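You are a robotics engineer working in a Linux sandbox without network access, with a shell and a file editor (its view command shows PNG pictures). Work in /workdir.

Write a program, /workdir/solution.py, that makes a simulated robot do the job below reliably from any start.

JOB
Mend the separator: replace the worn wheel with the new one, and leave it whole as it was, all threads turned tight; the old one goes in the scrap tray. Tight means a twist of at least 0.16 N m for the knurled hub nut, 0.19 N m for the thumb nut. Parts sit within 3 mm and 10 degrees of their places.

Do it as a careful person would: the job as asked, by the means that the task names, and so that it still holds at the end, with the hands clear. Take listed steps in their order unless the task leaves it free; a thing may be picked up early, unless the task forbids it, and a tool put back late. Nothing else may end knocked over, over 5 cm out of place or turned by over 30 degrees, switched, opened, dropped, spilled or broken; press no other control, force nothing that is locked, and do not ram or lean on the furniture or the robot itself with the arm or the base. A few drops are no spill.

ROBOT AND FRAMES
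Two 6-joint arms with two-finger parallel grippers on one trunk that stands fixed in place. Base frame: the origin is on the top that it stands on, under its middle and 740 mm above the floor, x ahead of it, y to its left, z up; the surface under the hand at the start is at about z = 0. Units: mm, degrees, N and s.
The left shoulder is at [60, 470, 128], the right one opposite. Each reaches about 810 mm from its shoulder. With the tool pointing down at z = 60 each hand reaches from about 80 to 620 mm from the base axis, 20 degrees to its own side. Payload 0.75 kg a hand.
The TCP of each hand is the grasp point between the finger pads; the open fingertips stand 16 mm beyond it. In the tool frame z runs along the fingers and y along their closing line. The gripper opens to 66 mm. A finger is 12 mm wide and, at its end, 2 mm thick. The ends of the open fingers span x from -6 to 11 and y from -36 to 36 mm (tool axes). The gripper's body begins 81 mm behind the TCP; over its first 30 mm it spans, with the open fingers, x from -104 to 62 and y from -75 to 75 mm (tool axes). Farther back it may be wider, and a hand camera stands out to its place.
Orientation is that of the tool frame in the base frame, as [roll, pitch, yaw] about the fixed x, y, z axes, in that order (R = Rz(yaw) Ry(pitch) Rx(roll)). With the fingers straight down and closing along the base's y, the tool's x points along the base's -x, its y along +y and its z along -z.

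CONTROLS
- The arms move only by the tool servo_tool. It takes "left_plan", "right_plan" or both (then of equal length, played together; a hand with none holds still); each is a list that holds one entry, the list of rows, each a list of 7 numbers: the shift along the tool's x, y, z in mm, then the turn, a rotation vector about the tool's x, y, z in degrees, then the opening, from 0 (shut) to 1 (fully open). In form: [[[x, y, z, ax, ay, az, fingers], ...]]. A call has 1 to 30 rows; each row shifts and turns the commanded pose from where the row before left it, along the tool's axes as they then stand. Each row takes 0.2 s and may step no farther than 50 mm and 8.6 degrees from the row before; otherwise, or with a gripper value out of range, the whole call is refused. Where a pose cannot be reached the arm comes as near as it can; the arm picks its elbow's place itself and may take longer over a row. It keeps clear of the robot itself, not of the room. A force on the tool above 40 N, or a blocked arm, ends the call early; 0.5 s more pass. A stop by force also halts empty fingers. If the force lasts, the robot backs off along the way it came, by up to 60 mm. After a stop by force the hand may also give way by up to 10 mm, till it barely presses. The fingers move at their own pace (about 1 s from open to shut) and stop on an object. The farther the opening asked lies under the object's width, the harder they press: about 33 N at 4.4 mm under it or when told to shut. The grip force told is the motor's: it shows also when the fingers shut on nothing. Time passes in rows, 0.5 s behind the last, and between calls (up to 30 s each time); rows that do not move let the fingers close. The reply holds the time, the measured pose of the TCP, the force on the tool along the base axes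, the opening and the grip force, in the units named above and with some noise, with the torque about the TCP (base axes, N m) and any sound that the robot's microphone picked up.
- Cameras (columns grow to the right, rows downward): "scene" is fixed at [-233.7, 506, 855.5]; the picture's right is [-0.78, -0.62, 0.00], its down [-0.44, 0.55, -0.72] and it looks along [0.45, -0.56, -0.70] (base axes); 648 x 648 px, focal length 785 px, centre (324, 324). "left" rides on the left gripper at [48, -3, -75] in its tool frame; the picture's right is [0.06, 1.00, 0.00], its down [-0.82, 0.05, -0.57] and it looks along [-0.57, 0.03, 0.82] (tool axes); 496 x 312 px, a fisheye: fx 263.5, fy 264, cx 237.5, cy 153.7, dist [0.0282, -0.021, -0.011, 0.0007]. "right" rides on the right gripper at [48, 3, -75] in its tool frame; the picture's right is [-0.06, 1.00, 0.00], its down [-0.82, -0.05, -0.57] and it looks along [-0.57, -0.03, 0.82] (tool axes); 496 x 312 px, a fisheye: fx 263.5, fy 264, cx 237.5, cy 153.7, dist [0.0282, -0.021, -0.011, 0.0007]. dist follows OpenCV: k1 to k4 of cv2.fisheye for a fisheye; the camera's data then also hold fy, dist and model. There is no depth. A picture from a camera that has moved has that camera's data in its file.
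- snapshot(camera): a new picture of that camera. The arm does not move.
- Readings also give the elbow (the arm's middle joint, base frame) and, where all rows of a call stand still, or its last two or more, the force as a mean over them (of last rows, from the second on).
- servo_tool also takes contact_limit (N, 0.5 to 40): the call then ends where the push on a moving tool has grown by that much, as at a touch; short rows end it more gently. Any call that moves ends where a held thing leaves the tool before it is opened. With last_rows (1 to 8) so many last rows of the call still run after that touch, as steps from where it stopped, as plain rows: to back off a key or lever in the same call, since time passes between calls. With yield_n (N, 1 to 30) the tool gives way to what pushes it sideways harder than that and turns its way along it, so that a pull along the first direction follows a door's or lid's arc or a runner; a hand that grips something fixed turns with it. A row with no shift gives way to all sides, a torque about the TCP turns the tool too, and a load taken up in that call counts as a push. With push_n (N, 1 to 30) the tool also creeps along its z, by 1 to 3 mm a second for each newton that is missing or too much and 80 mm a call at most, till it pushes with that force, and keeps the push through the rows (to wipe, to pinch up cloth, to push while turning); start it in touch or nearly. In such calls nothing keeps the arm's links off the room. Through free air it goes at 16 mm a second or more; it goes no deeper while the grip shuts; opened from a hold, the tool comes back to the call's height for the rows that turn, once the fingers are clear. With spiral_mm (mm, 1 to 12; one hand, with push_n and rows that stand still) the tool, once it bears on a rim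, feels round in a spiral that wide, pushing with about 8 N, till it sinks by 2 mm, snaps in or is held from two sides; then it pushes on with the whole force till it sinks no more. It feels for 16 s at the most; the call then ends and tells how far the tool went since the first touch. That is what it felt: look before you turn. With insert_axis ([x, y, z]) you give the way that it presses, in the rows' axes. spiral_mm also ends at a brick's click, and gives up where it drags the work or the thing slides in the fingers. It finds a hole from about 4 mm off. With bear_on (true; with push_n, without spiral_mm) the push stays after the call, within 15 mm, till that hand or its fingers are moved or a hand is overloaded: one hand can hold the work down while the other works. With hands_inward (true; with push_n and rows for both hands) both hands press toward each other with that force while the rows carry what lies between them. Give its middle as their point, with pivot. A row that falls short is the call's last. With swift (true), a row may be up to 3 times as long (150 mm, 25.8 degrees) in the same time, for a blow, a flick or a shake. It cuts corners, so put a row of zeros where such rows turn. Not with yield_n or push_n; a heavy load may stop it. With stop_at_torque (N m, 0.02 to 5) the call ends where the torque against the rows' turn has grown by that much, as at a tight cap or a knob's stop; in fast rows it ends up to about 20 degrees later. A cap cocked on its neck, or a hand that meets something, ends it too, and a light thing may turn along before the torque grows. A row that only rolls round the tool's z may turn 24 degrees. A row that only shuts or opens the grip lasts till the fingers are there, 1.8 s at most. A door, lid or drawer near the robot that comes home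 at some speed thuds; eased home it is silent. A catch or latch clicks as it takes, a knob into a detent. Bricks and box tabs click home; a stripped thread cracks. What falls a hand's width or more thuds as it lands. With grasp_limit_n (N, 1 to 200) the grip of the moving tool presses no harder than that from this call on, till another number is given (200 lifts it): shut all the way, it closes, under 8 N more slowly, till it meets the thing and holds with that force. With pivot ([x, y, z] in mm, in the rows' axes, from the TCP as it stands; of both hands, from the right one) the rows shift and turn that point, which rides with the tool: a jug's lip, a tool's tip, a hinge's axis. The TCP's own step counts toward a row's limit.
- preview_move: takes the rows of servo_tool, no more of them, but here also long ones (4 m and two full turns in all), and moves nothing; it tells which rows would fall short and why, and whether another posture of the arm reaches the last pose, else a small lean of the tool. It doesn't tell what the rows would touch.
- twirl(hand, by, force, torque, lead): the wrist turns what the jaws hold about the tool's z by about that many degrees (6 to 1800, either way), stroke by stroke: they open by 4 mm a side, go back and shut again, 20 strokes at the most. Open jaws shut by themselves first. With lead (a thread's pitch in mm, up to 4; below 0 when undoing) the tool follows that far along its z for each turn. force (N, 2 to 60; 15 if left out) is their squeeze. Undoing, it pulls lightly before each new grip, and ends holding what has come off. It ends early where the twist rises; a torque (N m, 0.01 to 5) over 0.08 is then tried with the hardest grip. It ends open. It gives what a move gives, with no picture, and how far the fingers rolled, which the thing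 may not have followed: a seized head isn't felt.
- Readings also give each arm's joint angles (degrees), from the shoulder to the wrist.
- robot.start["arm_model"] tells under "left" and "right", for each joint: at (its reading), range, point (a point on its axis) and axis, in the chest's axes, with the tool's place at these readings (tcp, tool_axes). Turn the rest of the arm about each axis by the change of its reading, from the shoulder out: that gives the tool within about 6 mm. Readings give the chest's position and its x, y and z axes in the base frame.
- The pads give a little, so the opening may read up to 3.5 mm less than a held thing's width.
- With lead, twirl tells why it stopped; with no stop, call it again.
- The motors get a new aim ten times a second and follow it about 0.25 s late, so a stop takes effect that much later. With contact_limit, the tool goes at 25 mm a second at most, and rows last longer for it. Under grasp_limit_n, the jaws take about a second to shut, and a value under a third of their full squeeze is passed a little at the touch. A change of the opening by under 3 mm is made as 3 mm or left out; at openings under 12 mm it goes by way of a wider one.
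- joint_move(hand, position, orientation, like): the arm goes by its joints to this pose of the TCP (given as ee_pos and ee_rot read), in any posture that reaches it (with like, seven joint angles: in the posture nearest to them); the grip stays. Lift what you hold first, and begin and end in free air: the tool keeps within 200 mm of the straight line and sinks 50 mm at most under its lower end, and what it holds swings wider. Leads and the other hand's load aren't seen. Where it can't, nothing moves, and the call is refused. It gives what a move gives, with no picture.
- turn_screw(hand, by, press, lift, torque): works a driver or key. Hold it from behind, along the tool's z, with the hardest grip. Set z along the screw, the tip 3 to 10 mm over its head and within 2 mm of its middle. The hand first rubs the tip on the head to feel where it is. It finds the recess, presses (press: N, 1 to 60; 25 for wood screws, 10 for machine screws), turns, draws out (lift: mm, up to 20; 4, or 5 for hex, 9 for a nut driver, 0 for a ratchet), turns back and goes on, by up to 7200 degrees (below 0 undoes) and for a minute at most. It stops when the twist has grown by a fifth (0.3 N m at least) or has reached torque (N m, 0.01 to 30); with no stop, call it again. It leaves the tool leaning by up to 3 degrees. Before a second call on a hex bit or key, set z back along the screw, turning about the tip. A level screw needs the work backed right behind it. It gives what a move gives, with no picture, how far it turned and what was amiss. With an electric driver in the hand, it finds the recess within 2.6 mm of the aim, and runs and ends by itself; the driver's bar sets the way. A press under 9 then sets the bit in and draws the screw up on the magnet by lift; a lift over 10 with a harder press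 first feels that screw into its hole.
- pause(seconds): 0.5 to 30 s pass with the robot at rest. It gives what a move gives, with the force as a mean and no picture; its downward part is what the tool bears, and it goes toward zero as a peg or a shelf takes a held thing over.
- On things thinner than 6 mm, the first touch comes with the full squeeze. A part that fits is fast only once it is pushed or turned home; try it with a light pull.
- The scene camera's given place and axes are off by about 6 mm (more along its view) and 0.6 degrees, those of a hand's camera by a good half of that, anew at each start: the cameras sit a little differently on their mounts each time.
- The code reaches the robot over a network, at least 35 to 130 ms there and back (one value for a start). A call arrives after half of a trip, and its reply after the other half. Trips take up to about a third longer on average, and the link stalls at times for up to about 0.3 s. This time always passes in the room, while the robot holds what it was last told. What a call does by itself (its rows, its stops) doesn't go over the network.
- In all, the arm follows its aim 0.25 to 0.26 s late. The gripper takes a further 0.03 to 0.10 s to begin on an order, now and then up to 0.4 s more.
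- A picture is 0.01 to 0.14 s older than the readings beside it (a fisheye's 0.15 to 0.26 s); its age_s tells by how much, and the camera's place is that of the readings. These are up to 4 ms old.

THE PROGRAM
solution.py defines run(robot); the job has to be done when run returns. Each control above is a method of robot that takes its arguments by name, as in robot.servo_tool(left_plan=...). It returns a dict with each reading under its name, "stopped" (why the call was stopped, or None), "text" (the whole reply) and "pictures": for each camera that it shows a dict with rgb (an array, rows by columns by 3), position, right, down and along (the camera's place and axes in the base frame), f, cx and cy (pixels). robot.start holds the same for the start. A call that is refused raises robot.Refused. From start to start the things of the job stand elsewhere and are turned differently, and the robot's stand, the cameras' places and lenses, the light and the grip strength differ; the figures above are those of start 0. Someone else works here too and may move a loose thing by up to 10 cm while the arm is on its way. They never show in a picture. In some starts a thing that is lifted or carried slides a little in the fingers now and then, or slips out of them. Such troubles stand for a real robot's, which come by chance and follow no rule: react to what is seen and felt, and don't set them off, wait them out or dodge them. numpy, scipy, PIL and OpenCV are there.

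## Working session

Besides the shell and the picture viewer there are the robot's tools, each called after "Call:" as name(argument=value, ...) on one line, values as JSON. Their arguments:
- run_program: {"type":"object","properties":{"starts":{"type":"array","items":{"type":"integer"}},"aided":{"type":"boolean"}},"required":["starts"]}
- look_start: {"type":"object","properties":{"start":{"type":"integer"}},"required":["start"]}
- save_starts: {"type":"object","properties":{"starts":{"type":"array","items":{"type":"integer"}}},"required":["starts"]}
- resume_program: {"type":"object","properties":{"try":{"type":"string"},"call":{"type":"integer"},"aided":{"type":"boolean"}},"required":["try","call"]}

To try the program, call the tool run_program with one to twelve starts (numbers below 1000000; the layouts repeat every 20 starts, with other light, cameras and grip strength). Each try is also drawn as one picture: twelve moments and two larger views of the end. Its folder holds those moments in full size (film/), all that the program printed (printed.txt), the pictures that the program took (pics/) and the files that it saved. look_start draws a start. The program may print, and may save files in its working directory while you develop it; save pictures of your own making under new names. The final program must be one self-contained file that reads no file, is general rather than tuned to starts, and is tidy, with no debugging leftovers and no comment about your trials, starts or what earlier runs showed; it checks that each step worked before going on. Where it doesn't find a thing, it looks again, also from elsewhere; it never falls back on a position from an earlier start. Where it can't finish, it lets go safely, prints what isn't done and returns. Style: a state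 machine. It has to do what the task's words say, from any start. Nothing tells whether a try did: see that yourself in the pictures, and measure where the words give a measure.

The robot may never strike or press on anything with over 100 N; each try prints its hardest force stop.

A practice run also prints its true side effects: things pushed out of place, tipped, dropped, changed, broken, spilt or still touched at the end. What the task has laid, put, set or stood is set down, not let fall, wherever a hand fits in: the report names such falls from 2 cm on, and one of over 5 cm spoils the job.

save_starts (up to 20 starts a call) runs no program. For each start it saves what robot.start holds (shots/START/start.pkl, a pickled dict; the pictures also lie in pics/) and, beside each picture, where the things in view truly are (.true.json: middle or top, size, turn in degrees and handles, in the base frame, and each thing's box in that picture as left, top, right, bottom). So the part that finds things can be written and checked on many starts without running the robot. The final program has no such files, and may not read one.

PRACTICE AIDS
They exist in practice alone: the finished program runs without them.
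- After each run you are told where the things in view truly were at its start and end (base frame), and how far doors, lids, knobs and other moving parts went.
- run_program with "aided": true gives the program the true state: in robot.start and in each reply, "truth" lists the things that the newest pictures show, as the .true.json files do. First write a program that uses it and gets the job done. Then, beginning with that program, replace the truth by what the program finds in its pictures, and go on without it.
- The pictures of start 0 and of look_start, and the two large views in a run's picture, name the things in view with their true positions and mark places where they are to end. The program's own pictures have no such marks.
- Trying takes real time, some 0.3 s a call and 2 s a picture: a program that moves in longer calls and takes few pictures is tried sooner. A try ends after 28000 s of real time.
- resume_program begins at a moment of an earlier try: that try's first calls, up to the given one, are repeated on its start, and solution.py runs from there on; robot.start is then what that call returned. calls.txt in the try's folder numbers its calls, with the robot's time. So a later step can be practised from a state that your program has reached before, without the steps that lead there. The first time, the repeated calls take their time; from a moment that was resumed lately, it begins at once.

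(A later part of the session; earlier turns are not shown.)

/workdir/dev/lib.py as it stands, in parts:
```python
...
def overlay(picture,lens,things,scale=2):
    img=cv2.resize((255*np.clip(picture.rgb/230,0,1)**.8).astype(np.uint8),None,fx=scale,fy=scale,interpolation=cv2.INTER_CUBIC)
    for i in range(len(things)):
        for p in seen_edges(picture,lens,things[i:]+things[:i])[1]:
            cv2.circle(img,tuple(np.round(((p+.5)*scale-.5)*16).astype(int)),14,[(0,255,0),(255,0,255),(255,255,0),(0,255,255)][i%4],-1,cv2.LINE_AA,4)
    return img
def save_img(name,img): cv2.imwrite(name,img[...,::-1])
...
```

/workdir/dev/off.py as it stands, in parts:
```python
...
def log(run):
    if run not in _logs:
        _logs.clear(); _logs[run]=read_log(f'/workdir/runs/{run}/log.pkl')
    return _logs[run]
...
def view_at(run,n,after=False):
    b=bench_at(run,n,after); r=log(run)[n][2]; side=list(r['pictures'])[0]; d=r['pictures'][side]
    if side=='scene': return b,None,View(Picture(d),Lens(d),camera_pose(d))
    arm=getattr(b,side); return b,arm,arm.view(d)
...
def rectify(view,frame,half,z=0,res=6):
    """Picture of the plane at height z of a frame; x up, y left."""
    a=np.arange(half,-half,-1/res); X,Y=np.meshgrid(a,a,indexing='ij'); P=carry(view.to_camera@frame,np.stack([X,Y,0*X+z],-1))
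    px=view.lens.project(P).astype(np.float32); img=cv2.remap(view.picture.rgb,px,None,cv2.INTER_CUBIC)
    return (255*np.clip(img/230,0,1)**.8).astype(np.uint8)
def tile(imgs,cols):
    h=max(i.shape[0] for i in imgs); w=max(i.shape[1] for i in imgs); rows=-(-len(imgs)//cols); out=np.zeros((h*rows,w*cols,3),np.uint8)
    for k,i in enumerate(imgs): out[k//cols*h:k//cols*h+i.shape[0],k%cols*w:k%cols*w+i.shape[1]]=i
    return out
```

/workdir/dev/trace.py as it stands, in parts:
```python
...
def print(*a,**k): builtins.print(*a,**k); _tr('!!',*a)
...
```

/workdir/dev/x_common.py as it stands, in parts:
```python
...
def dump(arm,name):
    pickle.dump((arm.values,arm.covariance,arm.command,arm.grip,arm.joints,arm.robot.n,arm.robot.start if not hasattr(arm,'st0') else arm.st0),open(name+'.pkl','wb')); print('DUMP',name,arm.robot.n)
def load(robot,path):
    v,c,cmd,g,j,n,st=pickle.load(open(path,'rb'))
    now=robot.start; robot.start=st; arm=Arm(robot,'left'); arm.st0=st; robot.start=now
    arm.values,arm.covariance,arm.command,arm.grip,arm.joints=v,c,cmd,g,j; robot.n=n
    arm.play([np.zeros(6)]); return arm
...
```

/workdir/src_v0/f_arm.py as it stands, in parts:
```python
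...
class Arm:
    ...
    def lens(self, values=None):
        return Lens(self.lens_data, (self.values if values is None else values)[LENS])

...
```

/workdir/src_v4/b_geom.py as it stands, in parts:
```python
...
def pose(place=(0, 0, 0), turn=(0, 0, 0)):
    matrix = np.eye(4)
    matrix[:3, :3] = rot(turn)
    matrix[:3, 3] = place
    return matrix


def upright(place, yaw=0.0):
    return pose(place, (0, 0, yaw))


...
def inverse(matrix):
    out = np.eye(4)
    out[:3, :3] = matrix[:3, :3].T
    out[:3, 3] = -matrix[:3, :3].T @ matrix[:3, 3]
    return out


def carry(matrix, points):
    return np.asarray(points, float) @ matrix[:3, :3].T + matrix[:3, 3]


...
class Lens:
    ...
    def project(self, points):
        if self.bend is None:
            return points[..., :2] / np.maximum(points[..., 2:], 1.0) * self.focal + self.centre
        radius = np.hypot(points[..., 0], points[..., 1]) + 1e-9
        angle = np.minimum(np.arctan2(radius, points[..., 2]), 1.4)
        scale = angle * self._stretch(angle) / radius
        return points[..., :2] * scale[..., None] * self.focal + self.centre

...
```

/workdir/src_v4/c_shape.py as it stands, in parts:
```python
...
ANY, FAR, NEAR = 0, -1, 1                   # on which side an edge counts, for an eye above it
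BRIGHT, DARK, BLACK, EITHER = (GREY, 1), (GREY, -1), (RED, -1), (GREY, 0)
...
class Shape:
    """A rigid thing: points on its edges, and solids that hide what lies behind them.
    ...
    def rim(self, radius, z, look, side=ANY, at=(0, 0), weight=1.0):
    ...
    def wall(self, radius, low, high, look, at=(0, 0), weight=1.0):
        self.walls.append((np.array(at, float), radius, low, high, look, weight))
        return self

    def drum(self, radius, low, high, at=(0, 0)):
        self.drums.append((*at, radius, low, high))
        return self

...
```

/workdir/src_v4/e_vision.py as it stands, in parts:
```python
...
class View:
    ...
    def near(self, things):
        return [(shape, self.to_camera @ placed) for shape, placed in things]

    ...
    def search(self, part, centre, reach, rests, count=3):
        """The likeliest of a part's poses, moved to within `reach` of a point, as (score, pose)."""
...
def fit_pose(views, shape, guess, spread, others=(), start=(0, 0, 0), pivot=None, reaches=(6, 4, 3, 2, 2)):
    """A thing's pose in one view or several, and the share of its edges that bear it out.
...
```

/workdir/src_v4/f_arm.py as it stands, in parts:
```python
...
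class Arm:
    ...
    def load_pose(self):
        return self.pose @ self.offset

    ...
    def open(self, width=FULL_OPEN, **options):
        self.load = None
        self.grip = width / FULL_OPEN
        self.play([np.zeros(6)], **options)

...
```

View /tmp/o.png

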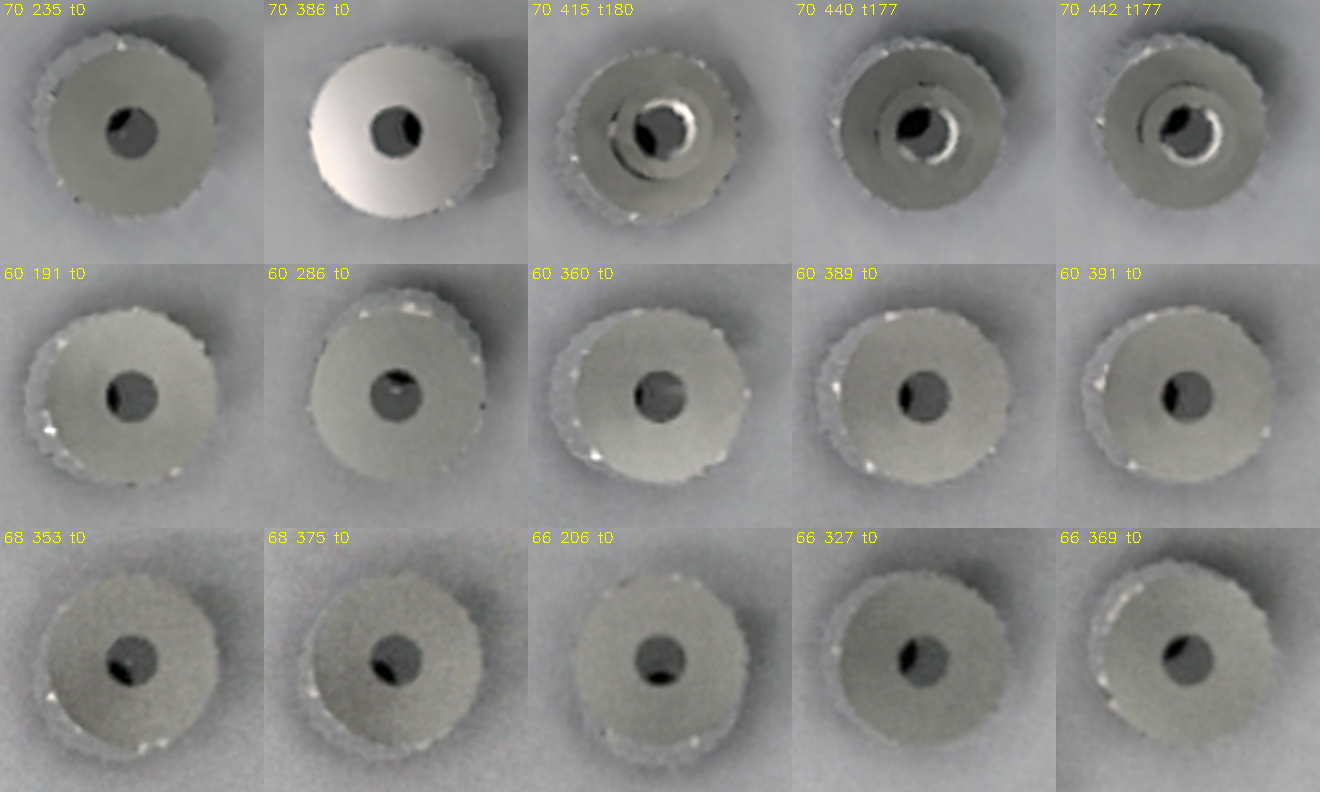

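```bash
cd /workdir && cat > /tmp/h1.py <<'E'
from off import *
import re,glob
ims=[];up=[]
for run in sorted(r.split('/')[1] for r in glob.glob('runs/017_*')):
    k=u=0
    for l in open(f'runs/{run}/trace.txt'):
        m=re.search(r'sight \[(\d+)\] left spacer collar -> \[([^\]]*)\] T.*t(\d+) sup',l)
        if m and (int(m[3])>170 and k<3 or int(m[3])<10 and u<1):
            P=[float(x) for x in m[2].split(',')]; b,a,v=view_at(run,int(m[1])); im=rectify(v,upright(P[:2]+[0]),22,11,5)
            cv2.putText(im,f'{run[-2:]} {m[1]} t{m[3]}',(3,14),0,.5,(255,255,0),1)
            if int(m[3])>170: ims.append(im); k+=1
            else: up.append(im); u+=1
save_img('/tmp/o.png',tile(ims+up,6)); print(len(ims))
E
dev/py /tmp/h1.py
```

```text
3
```

View /tmp/o.png

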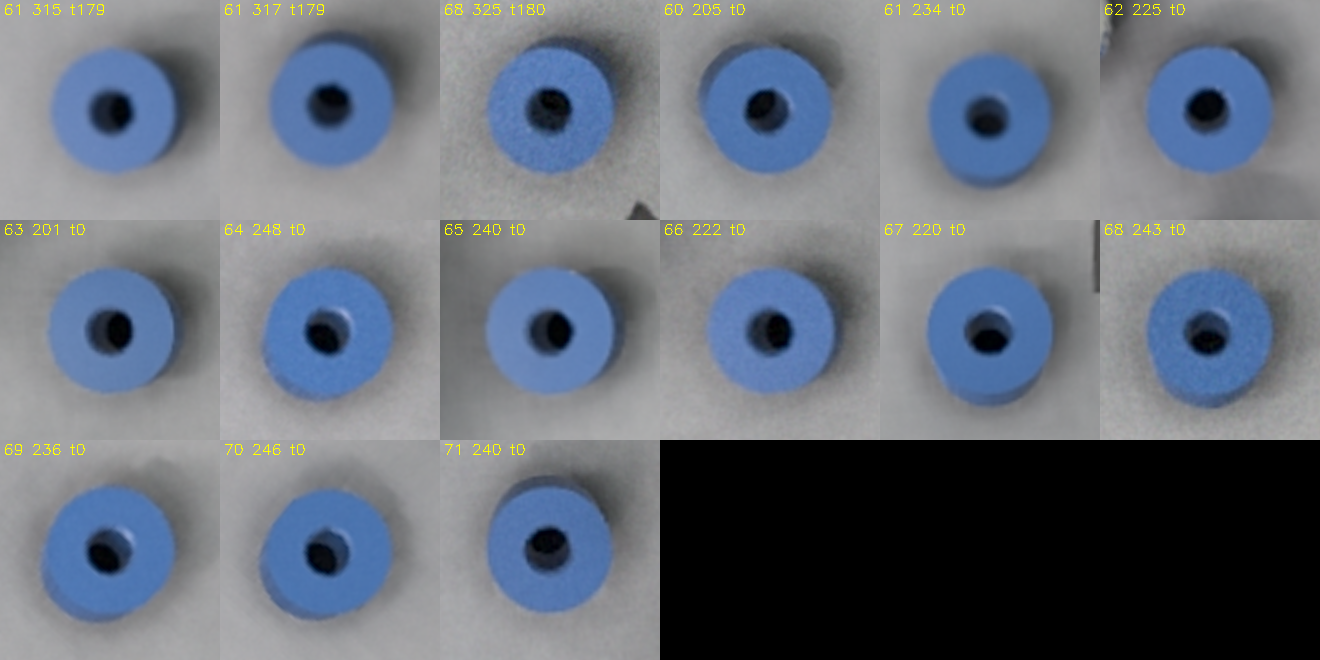

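```bash
cd /workdir && grep -h "hub nut" runs/017_start6[3678]/trace.txt | grep "pinpoint\|sight\|DROP" | cut -c1-200; cat > /tmp/h2.py <<'E'
from off import *
run='017_start70'; ims=[]
for n,P in [(409,(221.2,105.2)),(411,(221.2,105.2)),(413,(221.2,105.2)),(415,(221.5,105.4)),(469,(231.6,96.5)),(518,(231.6,99.9))]:
    b,a,v=view_at(run,n); ims.append(rectify(v,upright((*P,0)),20,16,10))
for n in (424,436,482):
    b,a,v=view_at(run,n); im=(255*np.clip(v.picture.rgb/230,0,1)**.8).astype(np.uint8); px=v.lens.project(carry(v.to_camera,a.load_pose[:3,3]+(0,0,12))).astype(int)
    ims.append(cv2.resize(im[px[1]-60:px[1]+60,px[0]-60:px[0]+60],(400,400),interpolation=cv2.INTER_CUBIC))
save_img('/tmp/o.png',tile(ims,3))
E
dev/py /tmp/h2.py
```

```text
   sight [186] left hub nut -> [213.,-2.,-0.1,161.8,0.] T[211.,1.]z0y-136t0 sup 0.79 d[0.4,-0.6,-0.1,0.,0.,-0.]
   sight [297] left hub nut -> [212.6,-1.8,-0.,161.8,0.] T[211.,1.]z0y-136t0 sup 0.80 d[0.6,0.2,0.1,-0.2,0.2,0.]
!! DROP ('put_on', 'hub nut') [-0.4   0.16  0.  ] [330.77  57.74 106.98]
   sight [206] left hub nut -> [181.9,206.8,0.,-108.6,0.] T[172.,202.]z0y-46t0 sup 0.79 d[0.5,0.2,0.,0.,0.1,-0.]
   sight [327] left hub nut -> [182.1,207.2,-0.7,-108.6,0.] T[172.,202.]z0y-46t0 sup 0.88 d[0.2,-0.6,-0.8,-0.,-0.3,0.]
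!! DROP ('put_on', 'hub nut') [ -7.82 -11.52   0.  ] [334.77  56.04  99.77]
   pinpoint [353] hub nut [327.8,102.,130.8,-56.6,90.7] -> None T[241.,-26.]z0y81t0 ['0.28', '0.32', '0.39', '0.50', '0.31']  cpu 123
   pinpoint [359] hub nut [381.9,62.2,73.7,0.5,88.6] -> None T[241.,-26.]z0y81t0 ['0.36', '0.29', '0.41', '0.43', '0.44']  cpu 132
   pinpoint [367] hub nut [255.9,-20.9,-0.1,0.,0.] -> [255.8,-20.5,-0.4,0.,0.] T[241.,-26.]z0y81t0 ['0.86', '0.87', '0.81', '0.84', '0.67', '0.68', '0.64', '0.49', '0.48', '0.46']  cpu 163
   sight [369] left hub nut -> [255.6,-20.4,-0.4,0.,0.] T[241.,-26.]z0y81t0 sup 0.82 d[-0.2,0.1,0.1,-0.,0.,-0.]
   sight [210] left hub nut -> [252.8,201.2,-0.8,116.8,0.] T[250.,201.]z0y179t0 sup 0.85 d[-0.5,0.3,-0.8,-0.1,-0.2,0.]
   sight [380] left hub nut -> [248.6,201.6,-1.6,116.8,0.] T[246.,201.]z0y-176t0 sup 0.87 d[-0.1,0.4,-0.9,0.2,-0.1,-0.]
!! DROP ('put_on', 'hub nut') [-11.23   6.66   0.  ] [324.11  68.44 103.41]
   pinpoint [402] hub nut [385.1,40.8,73.6,-179.7,92.7] -> None  ['0.30', '0.31', '0.36', '0.44', '0.39']  cpu 151
   pinpoint [408] hub nut [390.8,31.1,57.5,4.9,23.6] -> None  ['0.31', '0.25', '0.21', '0.45', '0.41']  cpu 160
   pinpoint [416] hub nut [253.6,103.3,-0.2,0.,0.] -> [253.6,103.9,-1.,0.,0.] T[249.,104.]z0y150t0 ['0.91', '0.91', '0.88', '0.91', '0.75', '0.70', '0.64', '0.61', '0.47', '0.38']  cpu 193
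   sight [419] left hub nut -> [252.7,103.8,-1.2,0.,0.] T[249.,104.]z0y150t0 sup 0.89 d[0.1,-0.1,-0.2,-0.1,-0.1,-0.]
   sight [431] left hub nut -> [234.9,140.1,-0.7,-15.,0.] T[231.,140.]z0y135t0 sup 0.83 d[0.1,-0.,-0.7,-0.1,-0.,-0.]
   sight [433] left hub nut -> [234.9,140.,-0.8,-15.,0.] T[231.,140.]z0y135t0 sup 0.88 d[0.,-0.1,-0.1,-0.1,-0.1,-0.]
   pinpoint [232] hub nut [212.9,-6.6,-0.7,0.,0.] -> [212.5,-6.6,-0.4,0.,0.] T[212.,-3.]z0y-135t0 ['0.87', '0.86', '0.81', '0.85', '0.77', '0.70', '0.65', '0.67', '0.48', '0.49']  cpu 71
   sight [353] left hub nut -> [211.8,-6.4,-0.7,0.,0.] T[212.,-3.]z0y-135t0 sup 0.92 d[0.3,0.2,-0.3,-0.1,0.,-0.]
   pinpoint [373] hub nut [210.8,-7.3,-0.6,0.,0.] -> [210.6,-6.8,-0.1,0.,0.] T[210.,-3.]z0y-137t0 ['0.87', '0.88', '0.84', '0.85', '0.70', '0.70', '0.66', '0.50', '0.50', '0.55']  cpu 128
   sight [375] left hub nut -> [209.7,-6.5,-0.5,-0.,0.] T[210.,-3.]z0y-137t0 sup 0.90 d[0.2,0.3,-0.4,0.1,0.1,-0.]
```

View /tmp/o.png

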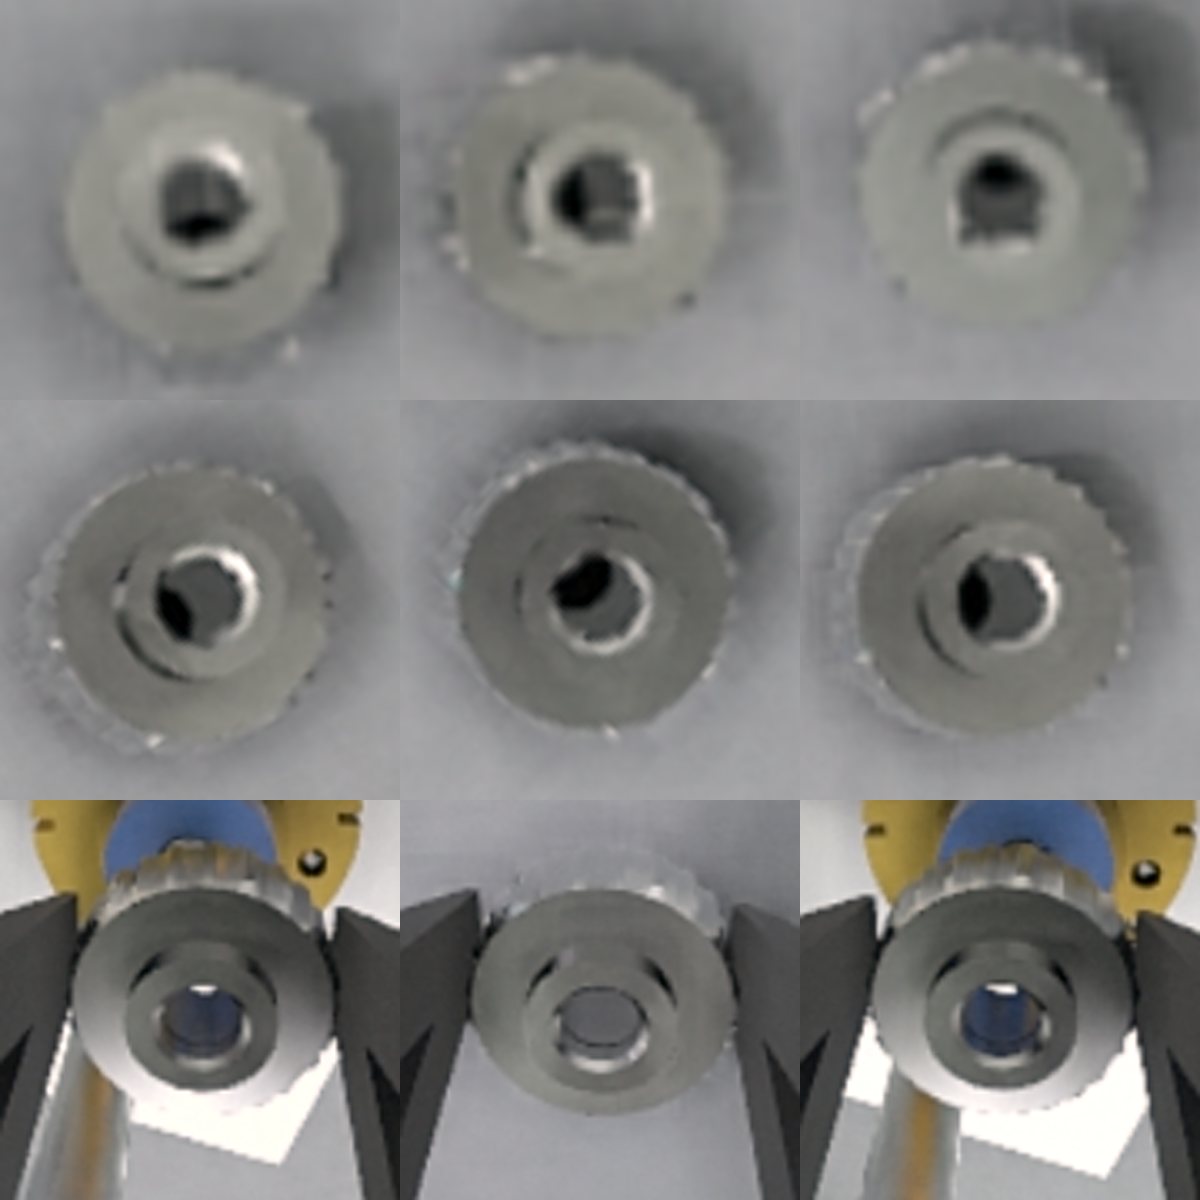

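```bash
cd /workdir && cat > /tmp/h3.py <<'E'
from off import *
import re
def shape(h,r,hole=4.25,ch=None):
    s=Shape().drum(14.2,h,16).drum(r-.2,0,h).wall(14.7,h,16,EITHER,weight=.7)
    for z,side in ((16,NEAR),(h,FAR)): s.rim(14.15,z,EITHER,side).rim(14.4,z,EITHER,-side,weight=.5)
    s.rim(4.25,16,DARK,weight=2.5).rim(r,0,EITHER)
    s.rim(hole,ch or 0,EITHER,weight=2)
    return s
run='017_start70'; S=[]
for l in open(f'runs/{run}/trace.txt'):
    m=re.search(r'(sight) \[(\d+)\] left hub nut -> \[([^\]]*)\] T.*t(\d+) sup',l) or re.search(r'(grip) \[(\d+)\] .* at \[([^\]]*)\] T.*t(\d+) sup',l)
    if m and int(m[4])>170:
        P=[float(x) for x in m[3].split(',')]; b,a,v=view_at(run,int(m[2])); S.append((m[1],int(m[2]),v,upright(P[:3])@pose((0,0,16),(180,0,0))))
for h in (2,3,3.5,4,4.5,5,5.5):
  for r in (7.5,8,8.5):
    sh=shape(h,r); out=[fit_pose([v],sh,P,(3,3,1.5,2,2,1),pivot=pose(P[:3,3]-(0,0,8))) for k,n,v,P in S]
    print(h,r,'sight',np.mean([o[1] for o,s in zip(out,S) if s[0]=='sight']).round(3),'grip',np.mean([o[1] for o,s in zip(out,S) if s[0]=='grip']).round(3),'z',np.mean([o[0][2,3] for o,s in zip(out,S) if s[0]=='sight']).round(1))
E
dev/py /tmp/h3.py
```

```text
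2 7.5 sight 0.742 grip 0.623 z 14.5
2 8 sight 0.768 grip 0.733 z 14.4
2 8.5 sight 0.74 grip 0.675 z 14.3
3 7.5 sight 0.753 grip 0.607 z 14.4
3 8 sight 0.765 grip 0.758 z 14.0
3 8.5 sight 0.747 grip 0.708 z 14.0
3.5 7.5 sight 0.749 grip 0.616 z 14.6
3.5 8 sight 0.767 grip 0.8 z 14.0
3.5 8.5 sight 0.741 grip 0.719 z 14.1
4 7.5 sight 0.718 grip 0.581 z 14.8
4 8 sight 0.765 grip 0.787 z 14.1
4 8.5 sight 0.721 grip 0.743 z 14.2
4.5 7.5 sight 0.712 grip 0.605 z 15.1
4.5 8 sight 0.759 grip 0.744 z 14.2
4.5 8.5 sight 0.716 grip 0.762 z 14.5
5 7.5 sight 0.703 grip 0.606 z 15.4
5 8 sight 0.748 grip 0.71 z 14.4
5 8.5 sight 0.703 grip 0.748 z 14.7
5.5 7.5 sight 0.7 grip 0.617 z 15.7
5.5 8 sight 0.732 grip 0.738 z 14.6
5.5 8.5 sight 0.684 grip 0.705 z 15.0
```

```bash
cd /workdir && cat >> /tmp/h3.py <<'E'
E
python3 - <<'E'
s=open('/tmp/h3.py').read(); s=s[:s.index('for h in (2')]
s+='''
ims=[]
for h,hole,ch in product((3,4,5),(4.25,5.2,5.5),(0,1)):
    if hole>5 and ch: continue
    sh=shape(h,8,hole,ch); out=[fit_pose([v],sh,P,(3,3,1.5,2,2,1),pivot=pose(P[:3,3]-(0,0,8))) for k,n,v,P in S]
    print(h,hole,ch,'sight',np.mean([o[1] for o,s in zip(out,S) if s[0]=='sight']).round(3),'grip',np.mean([o[1] for o,s in zip(out,S) if s[0]=='grip']).round(3),'z',np.mean([o[0][2,3] for o,s in zip(out,S) if s[0]=='sight']).round(1))
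    if (h,hole,ch)==(4,4.25,1):
        for (k,n,v,P),(F,sup) in list(zip(S,out))[:6]:
            im=overlay(v.picture,v.lens,v.near([(sh,F)]),6); px=(v.lens.project(carry(v.to_camera,F[:3,3]-(0,0,5)))*6).astype(int); w=330 if k=='grip' else 200
            ims.append(cv2.resize(im[px[1]-w:px[1]+w,px[0]-w:px[0]+w],(450,450)))
save_img('/tmp/o.png',tile(ims,3))
'''
open('/tmp/h4.py','w').write(s)
E
dev/py /tmp/h4.py
```

```text
3 4.25 0 sight 0.765 grip 0.758 z 14.0
3 4.25 1 sight 0.741 grip 0.708 z 14.7
3 5.2 0 sight 0.759 grip 0.776 z 15.5
3 5.5 0 sight 0.751 grip 0.65 z 14.2
4 4.25 0 sight 0.765 grip 0.787 z 14.1
4 4.25 1 sight 0.753 grip 0.786 z 14.8
4 5.2 0 sight 0.782 grip 0.824 z 15.1
4 5.5 0 sight 0.766 grip 0.79 z 14.1
5 4.25 0 sight 0.748 grip 0.71 z 14.4
5 4.25 1 sight 0.739 grip 0.751 z 15.2
5 5.2 0 sight 0.776 grip 0.797 z 15.1
5 5.5 0 sight 0.757 grip 0.73 z 14.2
```

View /tmp/o.png

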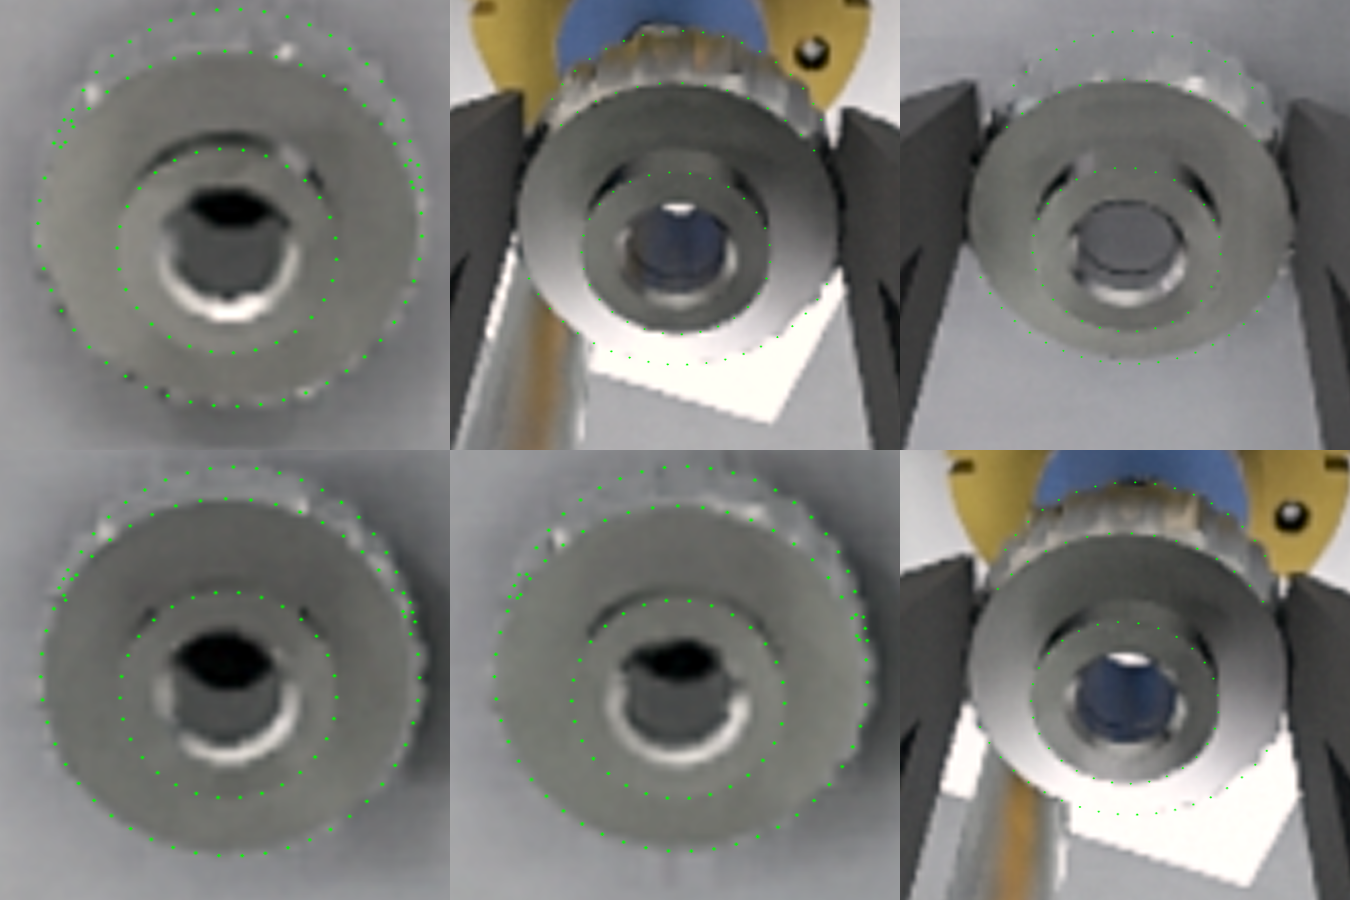

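```bash
cd /workdir && cat > /tmp/h5.py <<'E'
from off import *
import re,glob
S=[]
for run in sorted(r.split('/')[1] for r in glob.glob('runs/01[457]_*')):
    try: lines=open(f'runs/{run}/trace.txt').readlines()
    except: continue
    for l in lines:
        m=re.search(r'(sight) \[(\d+)\] \w+ hub nut -> \[([^\]]*)\] T.*t(\d+) sup',l)
        if m and (int(m[4])>170 or int(m[4])<10):
            P=[float(x) for x in m[3].split(',')]
            if P[4]>8: continue
            b,a,v=view_at(run,int(m[2])); v.picture._slopes={}; S.append((run,int(m[2]),int(m[4])>90,v,upright(P[:3])))
pickle.dump([(r,n,inv,v.picture.channels[0].astype(np.float16),v.lens,v.camera,P) for r,n,inv,v,P in S],open('/tmp/hub.pkl','wb')); print(len(S))
E
dev/py /tmp/h5.py; cat > /tmp/h6.py <<'E'
from off import *
S=pickle.load(open('/tmp/hub.pkl','rb')); R={True:[],False:[]}
for r,n,inv,g,lens,cam,P in S:
    g=cv2.GaussianBlur(g.astype(np.float32),(0,0),1.0)
    rad=np.arange(6,12.1,.5); a=np.radians(np.arange(0,360,10))
    pts=np.stack([np.outer(np.cos(a),rad),np.outer(np.sin(a),rad),np.full((36,len(rad)),16)],-1)
    px=lens.project(carry(inverse(cam)@P,pts)).astype(np.float32); prof=cv2.remap(g,px,None,cv2.INTER_LINEAR)
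    V=np.vander(rad,2); res=prof-(V@np.linalg.lstsq(V,prof.T,rcond=None)[0]).T; dev=np.ptp(res,axis=1)
    R[inv].append((round(float(np.percentile(dev,75)),1),round(float(np.median(dev)),1),round(float(np.percentile(dev,90)),1),r[-2:],n))
print(sorted(R[True])); print(sorted(R[False])[-12:]); print(len(R[False]),sorted(R[False])[:3])
E
dev/py /tmp/h6.py
```

```text
88
[(9.7, 6.7, 14.7, '70', 489), (11.4, 9.6, 16.1, '70', 516), (12.0, 9.7, 13.6, '70', 469), (14.6, 12.5, 23.1, '70', 491), (16.7, 13.7, 20.8, '70', 545), (17.1, 10.7, 20.7, '70', 440), (17.4, 13.6, 21.6, '70', 442), (21.8, 16.1, 34.8, '70', 471), (24.9, 15.6, 33.8, '70', 518), (31.0, 18.3, 35.9, '70', 415)]
[(3.7, 3.3, 5.3, 't8', 275), (3.8, 2.2, 4.5, '23', 198), (3.8, 2.4, 4.8, '60', 391), (3.8, 2.6, 4.6, '21', 398), (3.8, 2.8, 4.2, '60', 389), (3.9, 2.4, 4.7, '71', 230), (3.9, 3.1, 5.2, '68', 375), (4.1, 3.0, 5.0, 't4', 293), (4.1, 3.2, 4.8, '36', 175), (4.2, 3.1, 5.2, '71', 364), (4.3, 2.8, 5.0, '60', 360), (4.6, 3.5, 5.8, '60', 342)]
78 [(1.6, 1.4, 1.9, '24', 359), (1.8, 1.1, 2.5, '33', 316), (1.8, 1.4, 2.3, '69', 360)]
```

```bash
cd /workdir && grep -n "tray\|worn\|!!" runs/017_start67/trace.txt | cut -c1-250 | head -70
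```

```text
4:== find [scrap tray] call 11 t 24 cpu 11
5:   likely [11] scrap tray -> ['[340.8,320.7,-0.,0.8,0.]'] T[340.,320.]z0y-90t0  cpu 18
6:   pinpoint [17] scrap tray [340.8,320.7,-0.,0.8,0.] -> [341.8,321.5,1.9,0.3,0.] T[340.,320.]z0y-90t0 ['0.93', '0.94']  cpu 20
35:!! park: the left thumb nut has slipped out of the fingers
40:   note left thumb nut astray
43:   note left thumb nut astray
129:== lift_off [worn wheel] call 220 t 476 cpu 61
133:== draw_off [worn wheel] call 225 t 486 cpu 61
134:== scrap [worn wheel] call 226 t 489 cpu 61
136:!! scrap: the worn wheel has slipped out of the fingers
137:== recover [worn wheel] call 228 t 494 cpu 61
138:== find [worn wheel] call 230 t 496 cpu 62
139:   likely [232] worn wheel -> ['[251.,241.,26.2,149.9,140.3]', '[251.7,243.7,-0.3,-0.,0.]'] T[247.,236.]z-1y9t20  cpu 67
140:   pinpoint [238] worn wheel [251.,241.,26.2,149.9,140.3] -> [251.1,233.2,7.9,0.1,20.4] T[247.,236.]z-1y9t20 ['0.32', '0.84', '0.84', '0.84', '0.43', '0.33', '0.26', '0.25', '0.26', '0.27', '0.28', '0.25', '0.48', '0.48', '0.54', '0.48', '0.61', 
141:   note worn wheel astray
142:== fetch [worn wheel] call 238 t 517 cpu 74
143:   sight [241] left worn wheel -> [250.3,232.9,8.5,0.1,20.2] T[247.,236.]z-1y9t20 sup 0.86 d[0.7,-0.3,0.6,0.2,-0.2,0.1]
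144:   note worn wheel astray
148:== scrap [worn wheel] call 248 t 541 cpu 75
149:   sight [250] left scrap tray -> None T[351.,378.]z0y-111t0 sup 0.41 d[0.2,-1.6,1.,0.1,-0.,-3.5]
150:   note scrap tray lost
151:   likely [252] scrap tray -> ['[352.,376.3,2.7,-21.,0.]'] T[351.,378.]z0y-111t0  cpu 79
152:   pinpoint [258] scrap tray [352.,376.3,2.7,-21.,0.] -> [352.5,377.8,1.4,-20.7,0.] T[351.,378.]z0y-111t0 ['0.80', '0.61']  cpu 80
155:   sight [264] left worn wheel -> [352.2,379.4,4.1,80.8,0.] T[350.,378.]z4y92t0 sup 0.82 d[-0.2,-1.1,-1.2,-0.5,0.8,-3.4]
156:   note worn wheel scrapped
163:!! DROP ('put_on', 'new wheel') [-6.66 -0.26  0.  ] [326.06  62.52  98.39]
164:!! put_on: the new wheel has slipped out of the fingers
171:   note new wheel astray
174:   note new wheel astray
183:   note new wheel astray
186:   note new wheel astray
239:!! DROP ('put_on', 'hub nut') [-11.23   6.66   0.  ] [324.11  68.44 103.41]
240:!! put_on: the hub nut has slipped out of the fingers
250:   note hub nut astray
253:   note hub nut astray
359:!! DROP ('put_on', 'left thumb nut') [-1.63  1.59  0.  ] [329.89 113.7  133.81]
361:!! put_on: the left thumb nut has slipped out of the fingers
394:!! find: the left thumb nut can't be found
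426:!! find: the left thumb nut can't be found
454:!! find: the left thumb nut can't be found
484:!! find: the left thumb nut can't be found
486:!! Not done: the left thumb nut isn't on its seat.
488:!! END t 3637.1 cpu 1518
```

View /workdir/runs/017_start67/film.png

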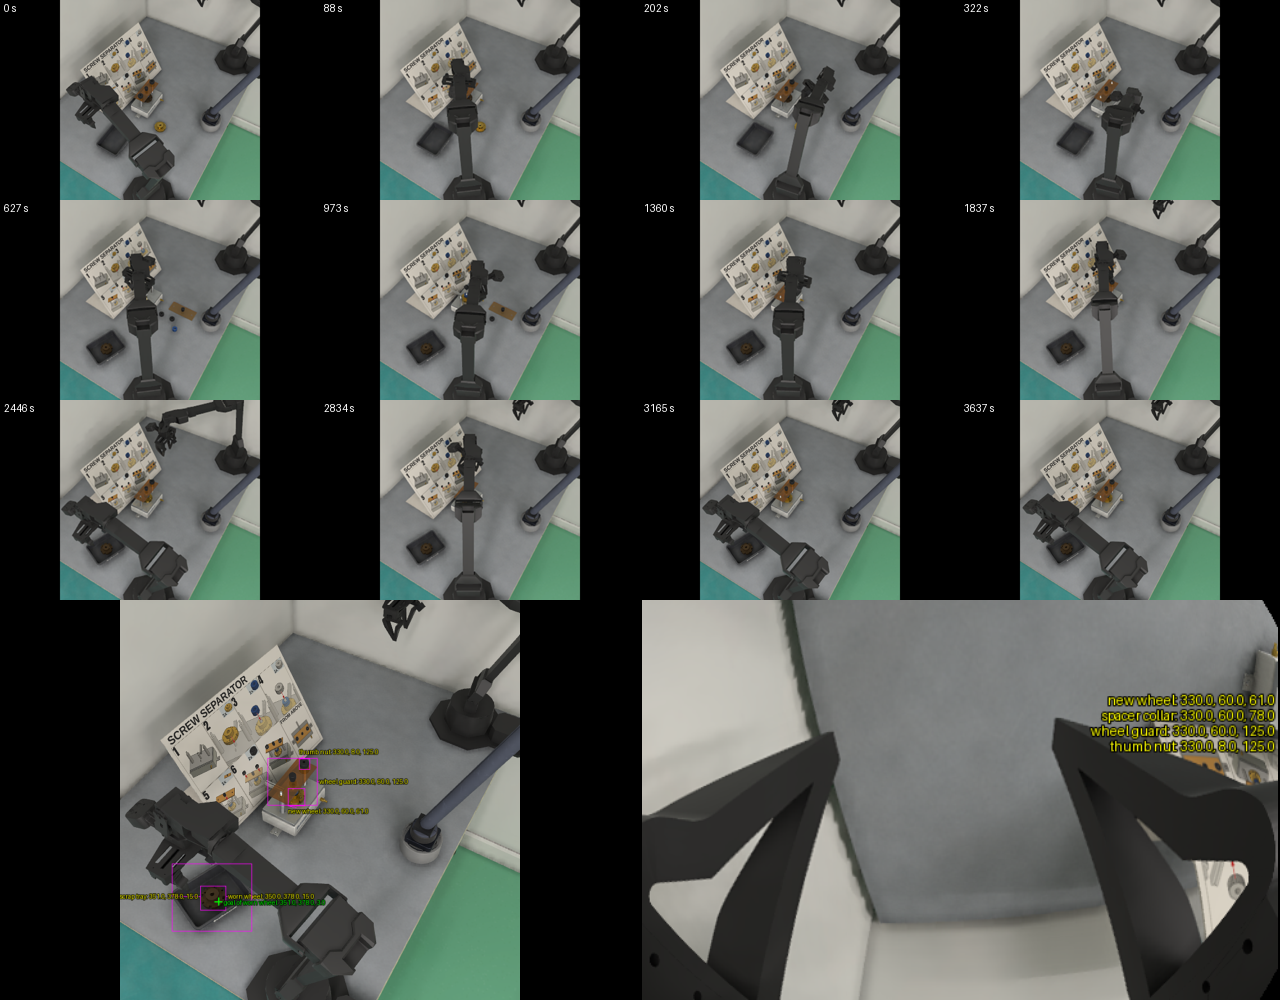

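```bash
cd /workdir && sed -n 134,156p runs/017_start67/trace.txt | cut -c1-250; cat > /tmp/t1.py <<'E'
from off import *
L=log('017_start67'); last=None
for n,(name,kw,r) in enumerate(L[:270]):
    t=[x for x in r.get('truth') or [] if x['name']=='scrap tray' and 'centre' in x]
    if t and (t[0]['centre'],t[0]['yaw'])!=last: last=(t[0]['centre'],t[0]['yaw']); print(n,name,last)
for n in range(226,251):
    name,kw,r=L[n]
    if 'left_ee_pos' in r: print(n,name,len(kw.get('left_plan',[[]])[0]),r['left_ee_pos'],r['left_ee_rot'],r['left_wrist_force'],r['left_opening'],r['left_elbow'],[l for l in r['text'].split('\n') if 'hardest' in l or 'heard' in l])
E
dev/py /tmp/t1.py
```

```text
== scrap [worn wheel] call 226 t 489 cpu 61
   [227 servo_tool] stopped in row 18 (left hand): the held thing left the tool; the commanded pose is now the measured one
!! scrap: the worn wheel has slipped out of the fingers
== recover [worn wheel] call 228 t 494 cpu 61
== find [worn wheel] call 230 t 496 cpu 62
   likely [232] worn wheel -> ['[251.,241.,26.2,149.9,140.3]', '[251.7,243.7,-0.3,-0.,0.]'] T[247.,236.]z-1y9t20  cpu 67
   pinpoint [238] worn wheel [251.,241.,26.2,149.9,140.3] -> [251.1,233.2,7.9,0.1,20.4] T[247.,236.]z-1y9t20 ['0.32', '0.84', '0.84', '0.84', '0.43', '0.33', '0.26', '0.25', '0.26', '0.27', '0.28', '0.25', '0.48', '0.48', '0.54', '0.48', '0.61', '0.6
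   note worn wheel astray
== fetch [worn wheel] call 238 t 517 cpu 74
   sight [241] left worn wheel -> [250.3,232.9,8.5,0.1,20.2] T[247.,236.]z-1y9t20 sup 0.86 d[0.7,-0.3,0.6,0.2,-0.2,0.1]
   note worn wheel astray
   lower [243] tcp [248.9,238.9,36.3] w -53 op 41.6 F [0.,-0.6,0.9] Mz 0.00 err [-0.3,-1.5,-1.3,-0.2,0.1,0.1]
   settle [246] err [-0.4,0.1,-0.3,1.,0.4,-0.1]
   shut [247] tcp [248.4,240.5,37.6] w -53 op 27.4 F [-1.1,0.5,-0.4] Mz -0.01 sq 33.1
== scrap [worn wheel] call 248 t 541 cpu 75
   sight [250] left scrap tray -> None T[351.,378.]z0y-111t0 sup 0.41 d[0.2,-1.6,1.,0.1,-0.,-3.5]
   note scrap tray lost
   likely [252] scrap tray -> ['[352.,376.3,2.7,-21.,0.]'] T[351.,378.]z0y-111t0  cpu 79
   pinpoint [258] scrap tray [352.,376.3,2.7,-21.,0.] -> [352.5,377.8,1.4,-20.7,0.] T[351.,378.]z0y-111t0 ['0.80', '0.61']  cpu 80
   grip [260] True off [2.2,0.1,29.3] at [353.1,378.8,41.,84.4,2.7] T[351.,378.]z40y92t2 sup 0.75 d[-0.3,-0.1,1.,-1.2,-0.2,-0.2] | sup 0.70 d[-0.2,-0.,0.7,-0.3,-0.2,-0.3]
   lower [261] tcp [354.5,378.1,33.] w -3 op 27.4 F [1.1,0.,-1.] Mz -0.02 load [352.4,378.8,3.7] STOP err [-0.4,1.1,6.4,-0.2,-0.,0.5]
   sight [264] left worn wheel -> [352.2,379.4,4.1,80.8,0.] T[350.,378.]z4y92t0 sup 0.82 d[-0.2,-1.1,-1.2,-0.5,0.8,-3.4]
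   note worn wheel scrapped
0 start ([340.0, 320.0, 15.0], -90.0)
227 servo_tool ([351.0, 378.0, 15.0], -111.0)
226 servo_tool 13 [331.0, 61.0, 123.4] [179.8, -2.3, 122.7] [0.6, -0.5, -3.8] 27.4 [170.9, 301.9, 358.9] []
227 servo_tool 19 [310.0, 153.7, 182.5] [-179.5, 0.2, -177.7] [1.6, -2.5, -0.1] 0.0 [124.0, 389.0, 416.0] []
228 pause 0 [309.5, 154.3, 182.6] [-179.7, 0.1, -177.7] [-0.6, 1.2, -1.3] 0.0 [124.0, 389.0, 416.0] []
229 servo_tool 1 [309.6, 153.9, 182.6] [-179.6, 0.1, -177.7] [-1.0, 1.2, -0.3] 11.9 [124.0, 389.0, 416.0] []
230 servo_tool 2 [309.6, 153.9, 182.6] [-179.6, 0.1, -177.7] [-0.1, -0.4, -0.7] 11.9 [124.0, 389.0, 416.0] []
231 servo_tool 6 [275.7, 155.4, 223.1] [179.6, 0.0, -177.4] [2.0, -2.8, 1.6] 65.7 [107.3, 401.9, 423.1] []
233 servo_tool 9 [216.9, 235.3, 164.4] [179.9, -0.2, -176.8] [-0.1, 0.4, 0.4] 65.7 [55.1, 476.9, 434.1] []
235 servo_tool 16 [247.0, 265.4, 164.7] [-179.1, -0.7, 93.0] [1.2, -0.5, 0.1] 65.7 [52.9, 477.9, 434.1] []
237 servo_tool 27 [245.6, 207.1, 164.7] [179.6, 0.8, -87.2] [-0.4, 1.6, -0.5] 65.7 [78.9, 443.0, 432.0] []
239 servo_tool 30 [246.4, 253.7, 81.4] [176.1, 18.1, 77.2] [-0.4, -0.2, 1.2] 45.5 [51.9, 476.9, 434.2] []
240 servo_tool 2 [246.1, 253.7, 80.5] [176.1, 18.1, 77.2] [-0.5, -0.9, 1.1] 45.5 [51.9, 476.0, 434.1] []
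242 servo_tool 2 [245.8, 247.3, 58.8] [176.1, 18.2, 77.1] [0.8, -0.4, 1.0] 41.6 [67.2, 464.1, 434.0] []
243 servo_tool 8 [246.2, 238.5, 36.6] [176.1, 18.4, 77.5] [0.0, -0.6, 0.9] 41.6 [84.1, 447.9, 431.9] []
244 servo_tool 2 [247.2, 239.7, 37.7] [176.3, 17.5, 77.4] [-1.8, 1.3, -0.3] 41.6 [84.1, 447.9, 431.9] []
245 servo_tool 2 [247.3, 239.6, 37.8] [176.3, 17.4, 77.3] [-0.4, 0.9, -0.8] 41.6 [84.1, 447.9, 431.9] []
246 servo_tool 2 [246.2, 240.2, 37.6] [176.8, 17.2, 77.5] [-0.4, 2.0, -1.4] 41.6 [84.1, 447.9, 431.9] []
247 servo_tool 2 [245.7, 240.2, 37.9] [177.0, 17.2, 77.5] [-1.1, 0.5, -0.4] 27.4 [84.1, 447.9, 431.9] []
248 servo_tool 4 [242.5, 250.5, 66.5] [177.5, 16.8, 77.0] [-0.2, 0.0, -4.0] 27.4 [63.1, 467.2, 433.9] []
249 servo_tool 22 [310.6, 153.7, 172.4] [178.8, -1.1, -176.9] [-1.3, 1.7, -3.0] 27.4 [130.0, 382.0, 413.0] []
```

```bash
cd /workdir && cat > /tmp/t1.py <<'E'
from off import *
L=log('017_start67'); last=None
for n in range(224,233):
    name,kw,r=L[n]
    print(n,name,r.get('t'),[(x['name'],x['centre'],x['yaw'],x['tilt']) for x in r.get('truth') or [] if x['name'] in('scrap tray','worn wheel','knurled hub nut') and 'centre' in x])
print(L[227][2]['text']); print(np.round(L[227][1]['left_plan'][0],1))
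E
dev/py /tmp/t1.py; cat runs/017_start67/calls.txt | sed -n 225,230p | cut -c1-200; ls runs/017_start67 runs/017_start67/film
```

```text
224 servo_tool 484.4 [('knurled hub nut', [250.0, 201.0, 8.0], 179.0, 0), ('worn wheel', [330.0, 60.0, 61.0], -90.0, 0), ('scrap tray', [340.0, 320.0, 15.0], -90.0, 0)]
225 servo_tool 485.6 [('knurled hub nut', [250.0, 201.0, 8.0], 179.0, 0), ('worn wheel', [330.0, 60.0, 61.0], -90.0, 0), ('scrap tray', [340.0, 320.0, 15.0], -90.0, 0)]
226 servo_tool 488.8 [('knurled hub nut', [250.0, 201.0, 8.0], 179.0, 0), ('worn wheel', [329.0, 61.0, 104.0], -85.0, 1), ('scrap tray', [340.0, 320.0, 15.0], -90.0, 0)]
227 servo_tool 493.0 [('knurled hub nut', [246.0, 201.0, 8.0], -176.0, 0), ('worn wheel', [247.0, 236.0, 20.0], 9.0, 20), ('scrap tray', [351.0, 378.0, 15.0], -111.0, 0)]
228 pause 494.1 [('knurled hub nut', [246.0, 201.0, 8.0], -176.0, 0), ('worn wheel', [247.0, 236.0, 20.0], 9.0, 20), ('scrap tray', [351.0, 378.0, 15.0], -111.0, 0)]
229 servo_tool 495.1 [('knurled hub nut', [246.0, 201.0, 8.0], -176.0, 0), ('worn wheel', [247.0, 236.0, 20.0], 9.0, 20), ('scrap tray', [351.0, 378.0, 15.0], -111.0, 0)]
230 servo_tool 496.1 [('knurled hub nut', [246.0, 201.0, 8.0], -176.0, 0), ('worn wheel', [247.0, 236.0, 20.0], 9.0, 20), ('scrap tray', [351.0, 378.0, 15.0], -111.0, 0)]
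231 servo_tool 498.0 [('knurled hub nut', [246.0, 201.0, 8.0], -176.0, 0), ('worn wheel', [247.0, 236.0, 20.0], 9.0, 20), ('scrap tray', [351.0, 378.0, 15.0], -111.0, 0)]
232 snapshot None [('knurled hub nut', [246.0, 201.0, 8.0], -176.0, 0), ('worn wheel', [247.0, 236.0, 20.0], 9.0, 20), ('scrap tray', [351.0, 378.0, 15.0], -111.0, 0)]
t: 493.0
left_ee_pos: [310.0, 153.7, 182.5]
left_ee_rot: [-179.5, 0.2, -177.7]
left_wrist_force: [1.6, -2.5, -0.1]
left_moment: [0.02, -0.04, -0.03]
left_opening: 0.0
left_finger_force: 22.0
left_joint angles: [51.6, 8.5, 0.0, 87.9, 0.1, 83.1, 53.9]
left_elbow: [124.0, 389.0, 416.0]
right_ee_pos: [300.3, -470.0, 324.0]
right_ee_rot: [-179.9, -1.2, 179.7]
right_wrist_force: [0.0, 0.9, -0.7]
right_moment: [0.0, 0.0, 0.01]
right_opening: 66.0
right_finger_force: 0.1
right_joint angles: [0.1, -18.9, 0.0, 91.0, -0.1, 109.2, 0.3]
right_elbow: [19.1, -469.9, 431.1]
left joints allow a turn about the tool's z of: [220.0, -120.0]
chest position: [0.1, 0.0, 128.0]
chest axes: [[1.0, 0.0, 0.0], [0.0, 1.0, 0.0], [0.0, 0.0, 1.0]]
stopped in row 18 (left hand): the held thing left the tool; the commanded pose is now the measured one
[[  1.1  -0.   -0.    0.    0.3   0.    0. ]
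 [  0.4   0.1 -19.9   0.    0.7   0.    0. ]
 [  0.7   0.1 -19.9   0.    0.7   0.    0. ]
 [  7.9   2.6  -3.3   0.2  -0.5  -4.5   0. ]
 [  7.6   3.2  -3.3   0.2  -0.5  -4.5   0. ]
 [  5.9   3.2   0.2   0.1  -0.1  -4.3   0. ]
 [  5.7   3.6   0.2   0.1  -0.1  -4.3   0. ]
 [  5.4   4.    0.2   0.1  -0.1  -4.3   0. ]
 [  5.1   4.4   0.2   0.1  -0.1  -4.3   0. ]
 [  4.7   4.8   0.2   0.1  -0.1  -4.3   0. ]
 [  4.3   5.2   0.1   0.1  -0.1  -4.3   0. ]
 [  4.    5.4   0.1   0.1  -0.1  -4.3   0. ]
 [  3.6   5.7   0.1   0.1  -0.1  -4.3   0. ]
 [  2.8   6.3   0.1  -0.1  -0.2  -4.3   0. ]
 [  2.3   6.5   0.1  -0.1  -0.2  -4.3   0. ]
 [  2.2   6.4   0.1   0.   -0.1  -4.4   0. ]
 [  1.7   6.5   0.1   0.   -0.1  -4.4   0. ]
 [  0.    0.    0.    0.    0.    0.    0. ]
 [  0.    0.    0.    0.    0.    0.    0. ]]
225 485.6 s servo_tool
226 488.8 s servo_tool
227 493.0 s servo_tool
228 494.1 s pause
229 495.1 s servo_tool
230 496.1 s servo_tool
runs/017_start67:
calls.txt
film
film.png
log.pkl
pics
printed.txt
seen
solution.py
start.pkl
states
trace.txt

runs/017_start67/film:
00_0s.png
01_88s.png
02_202s.png
03_322s.png
04_627s.png
05_973s.png
06_1360s.png
07_1837s.png
08_2446s.png
09_2834s.png
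10_3165s.png
11_3637s.png
```

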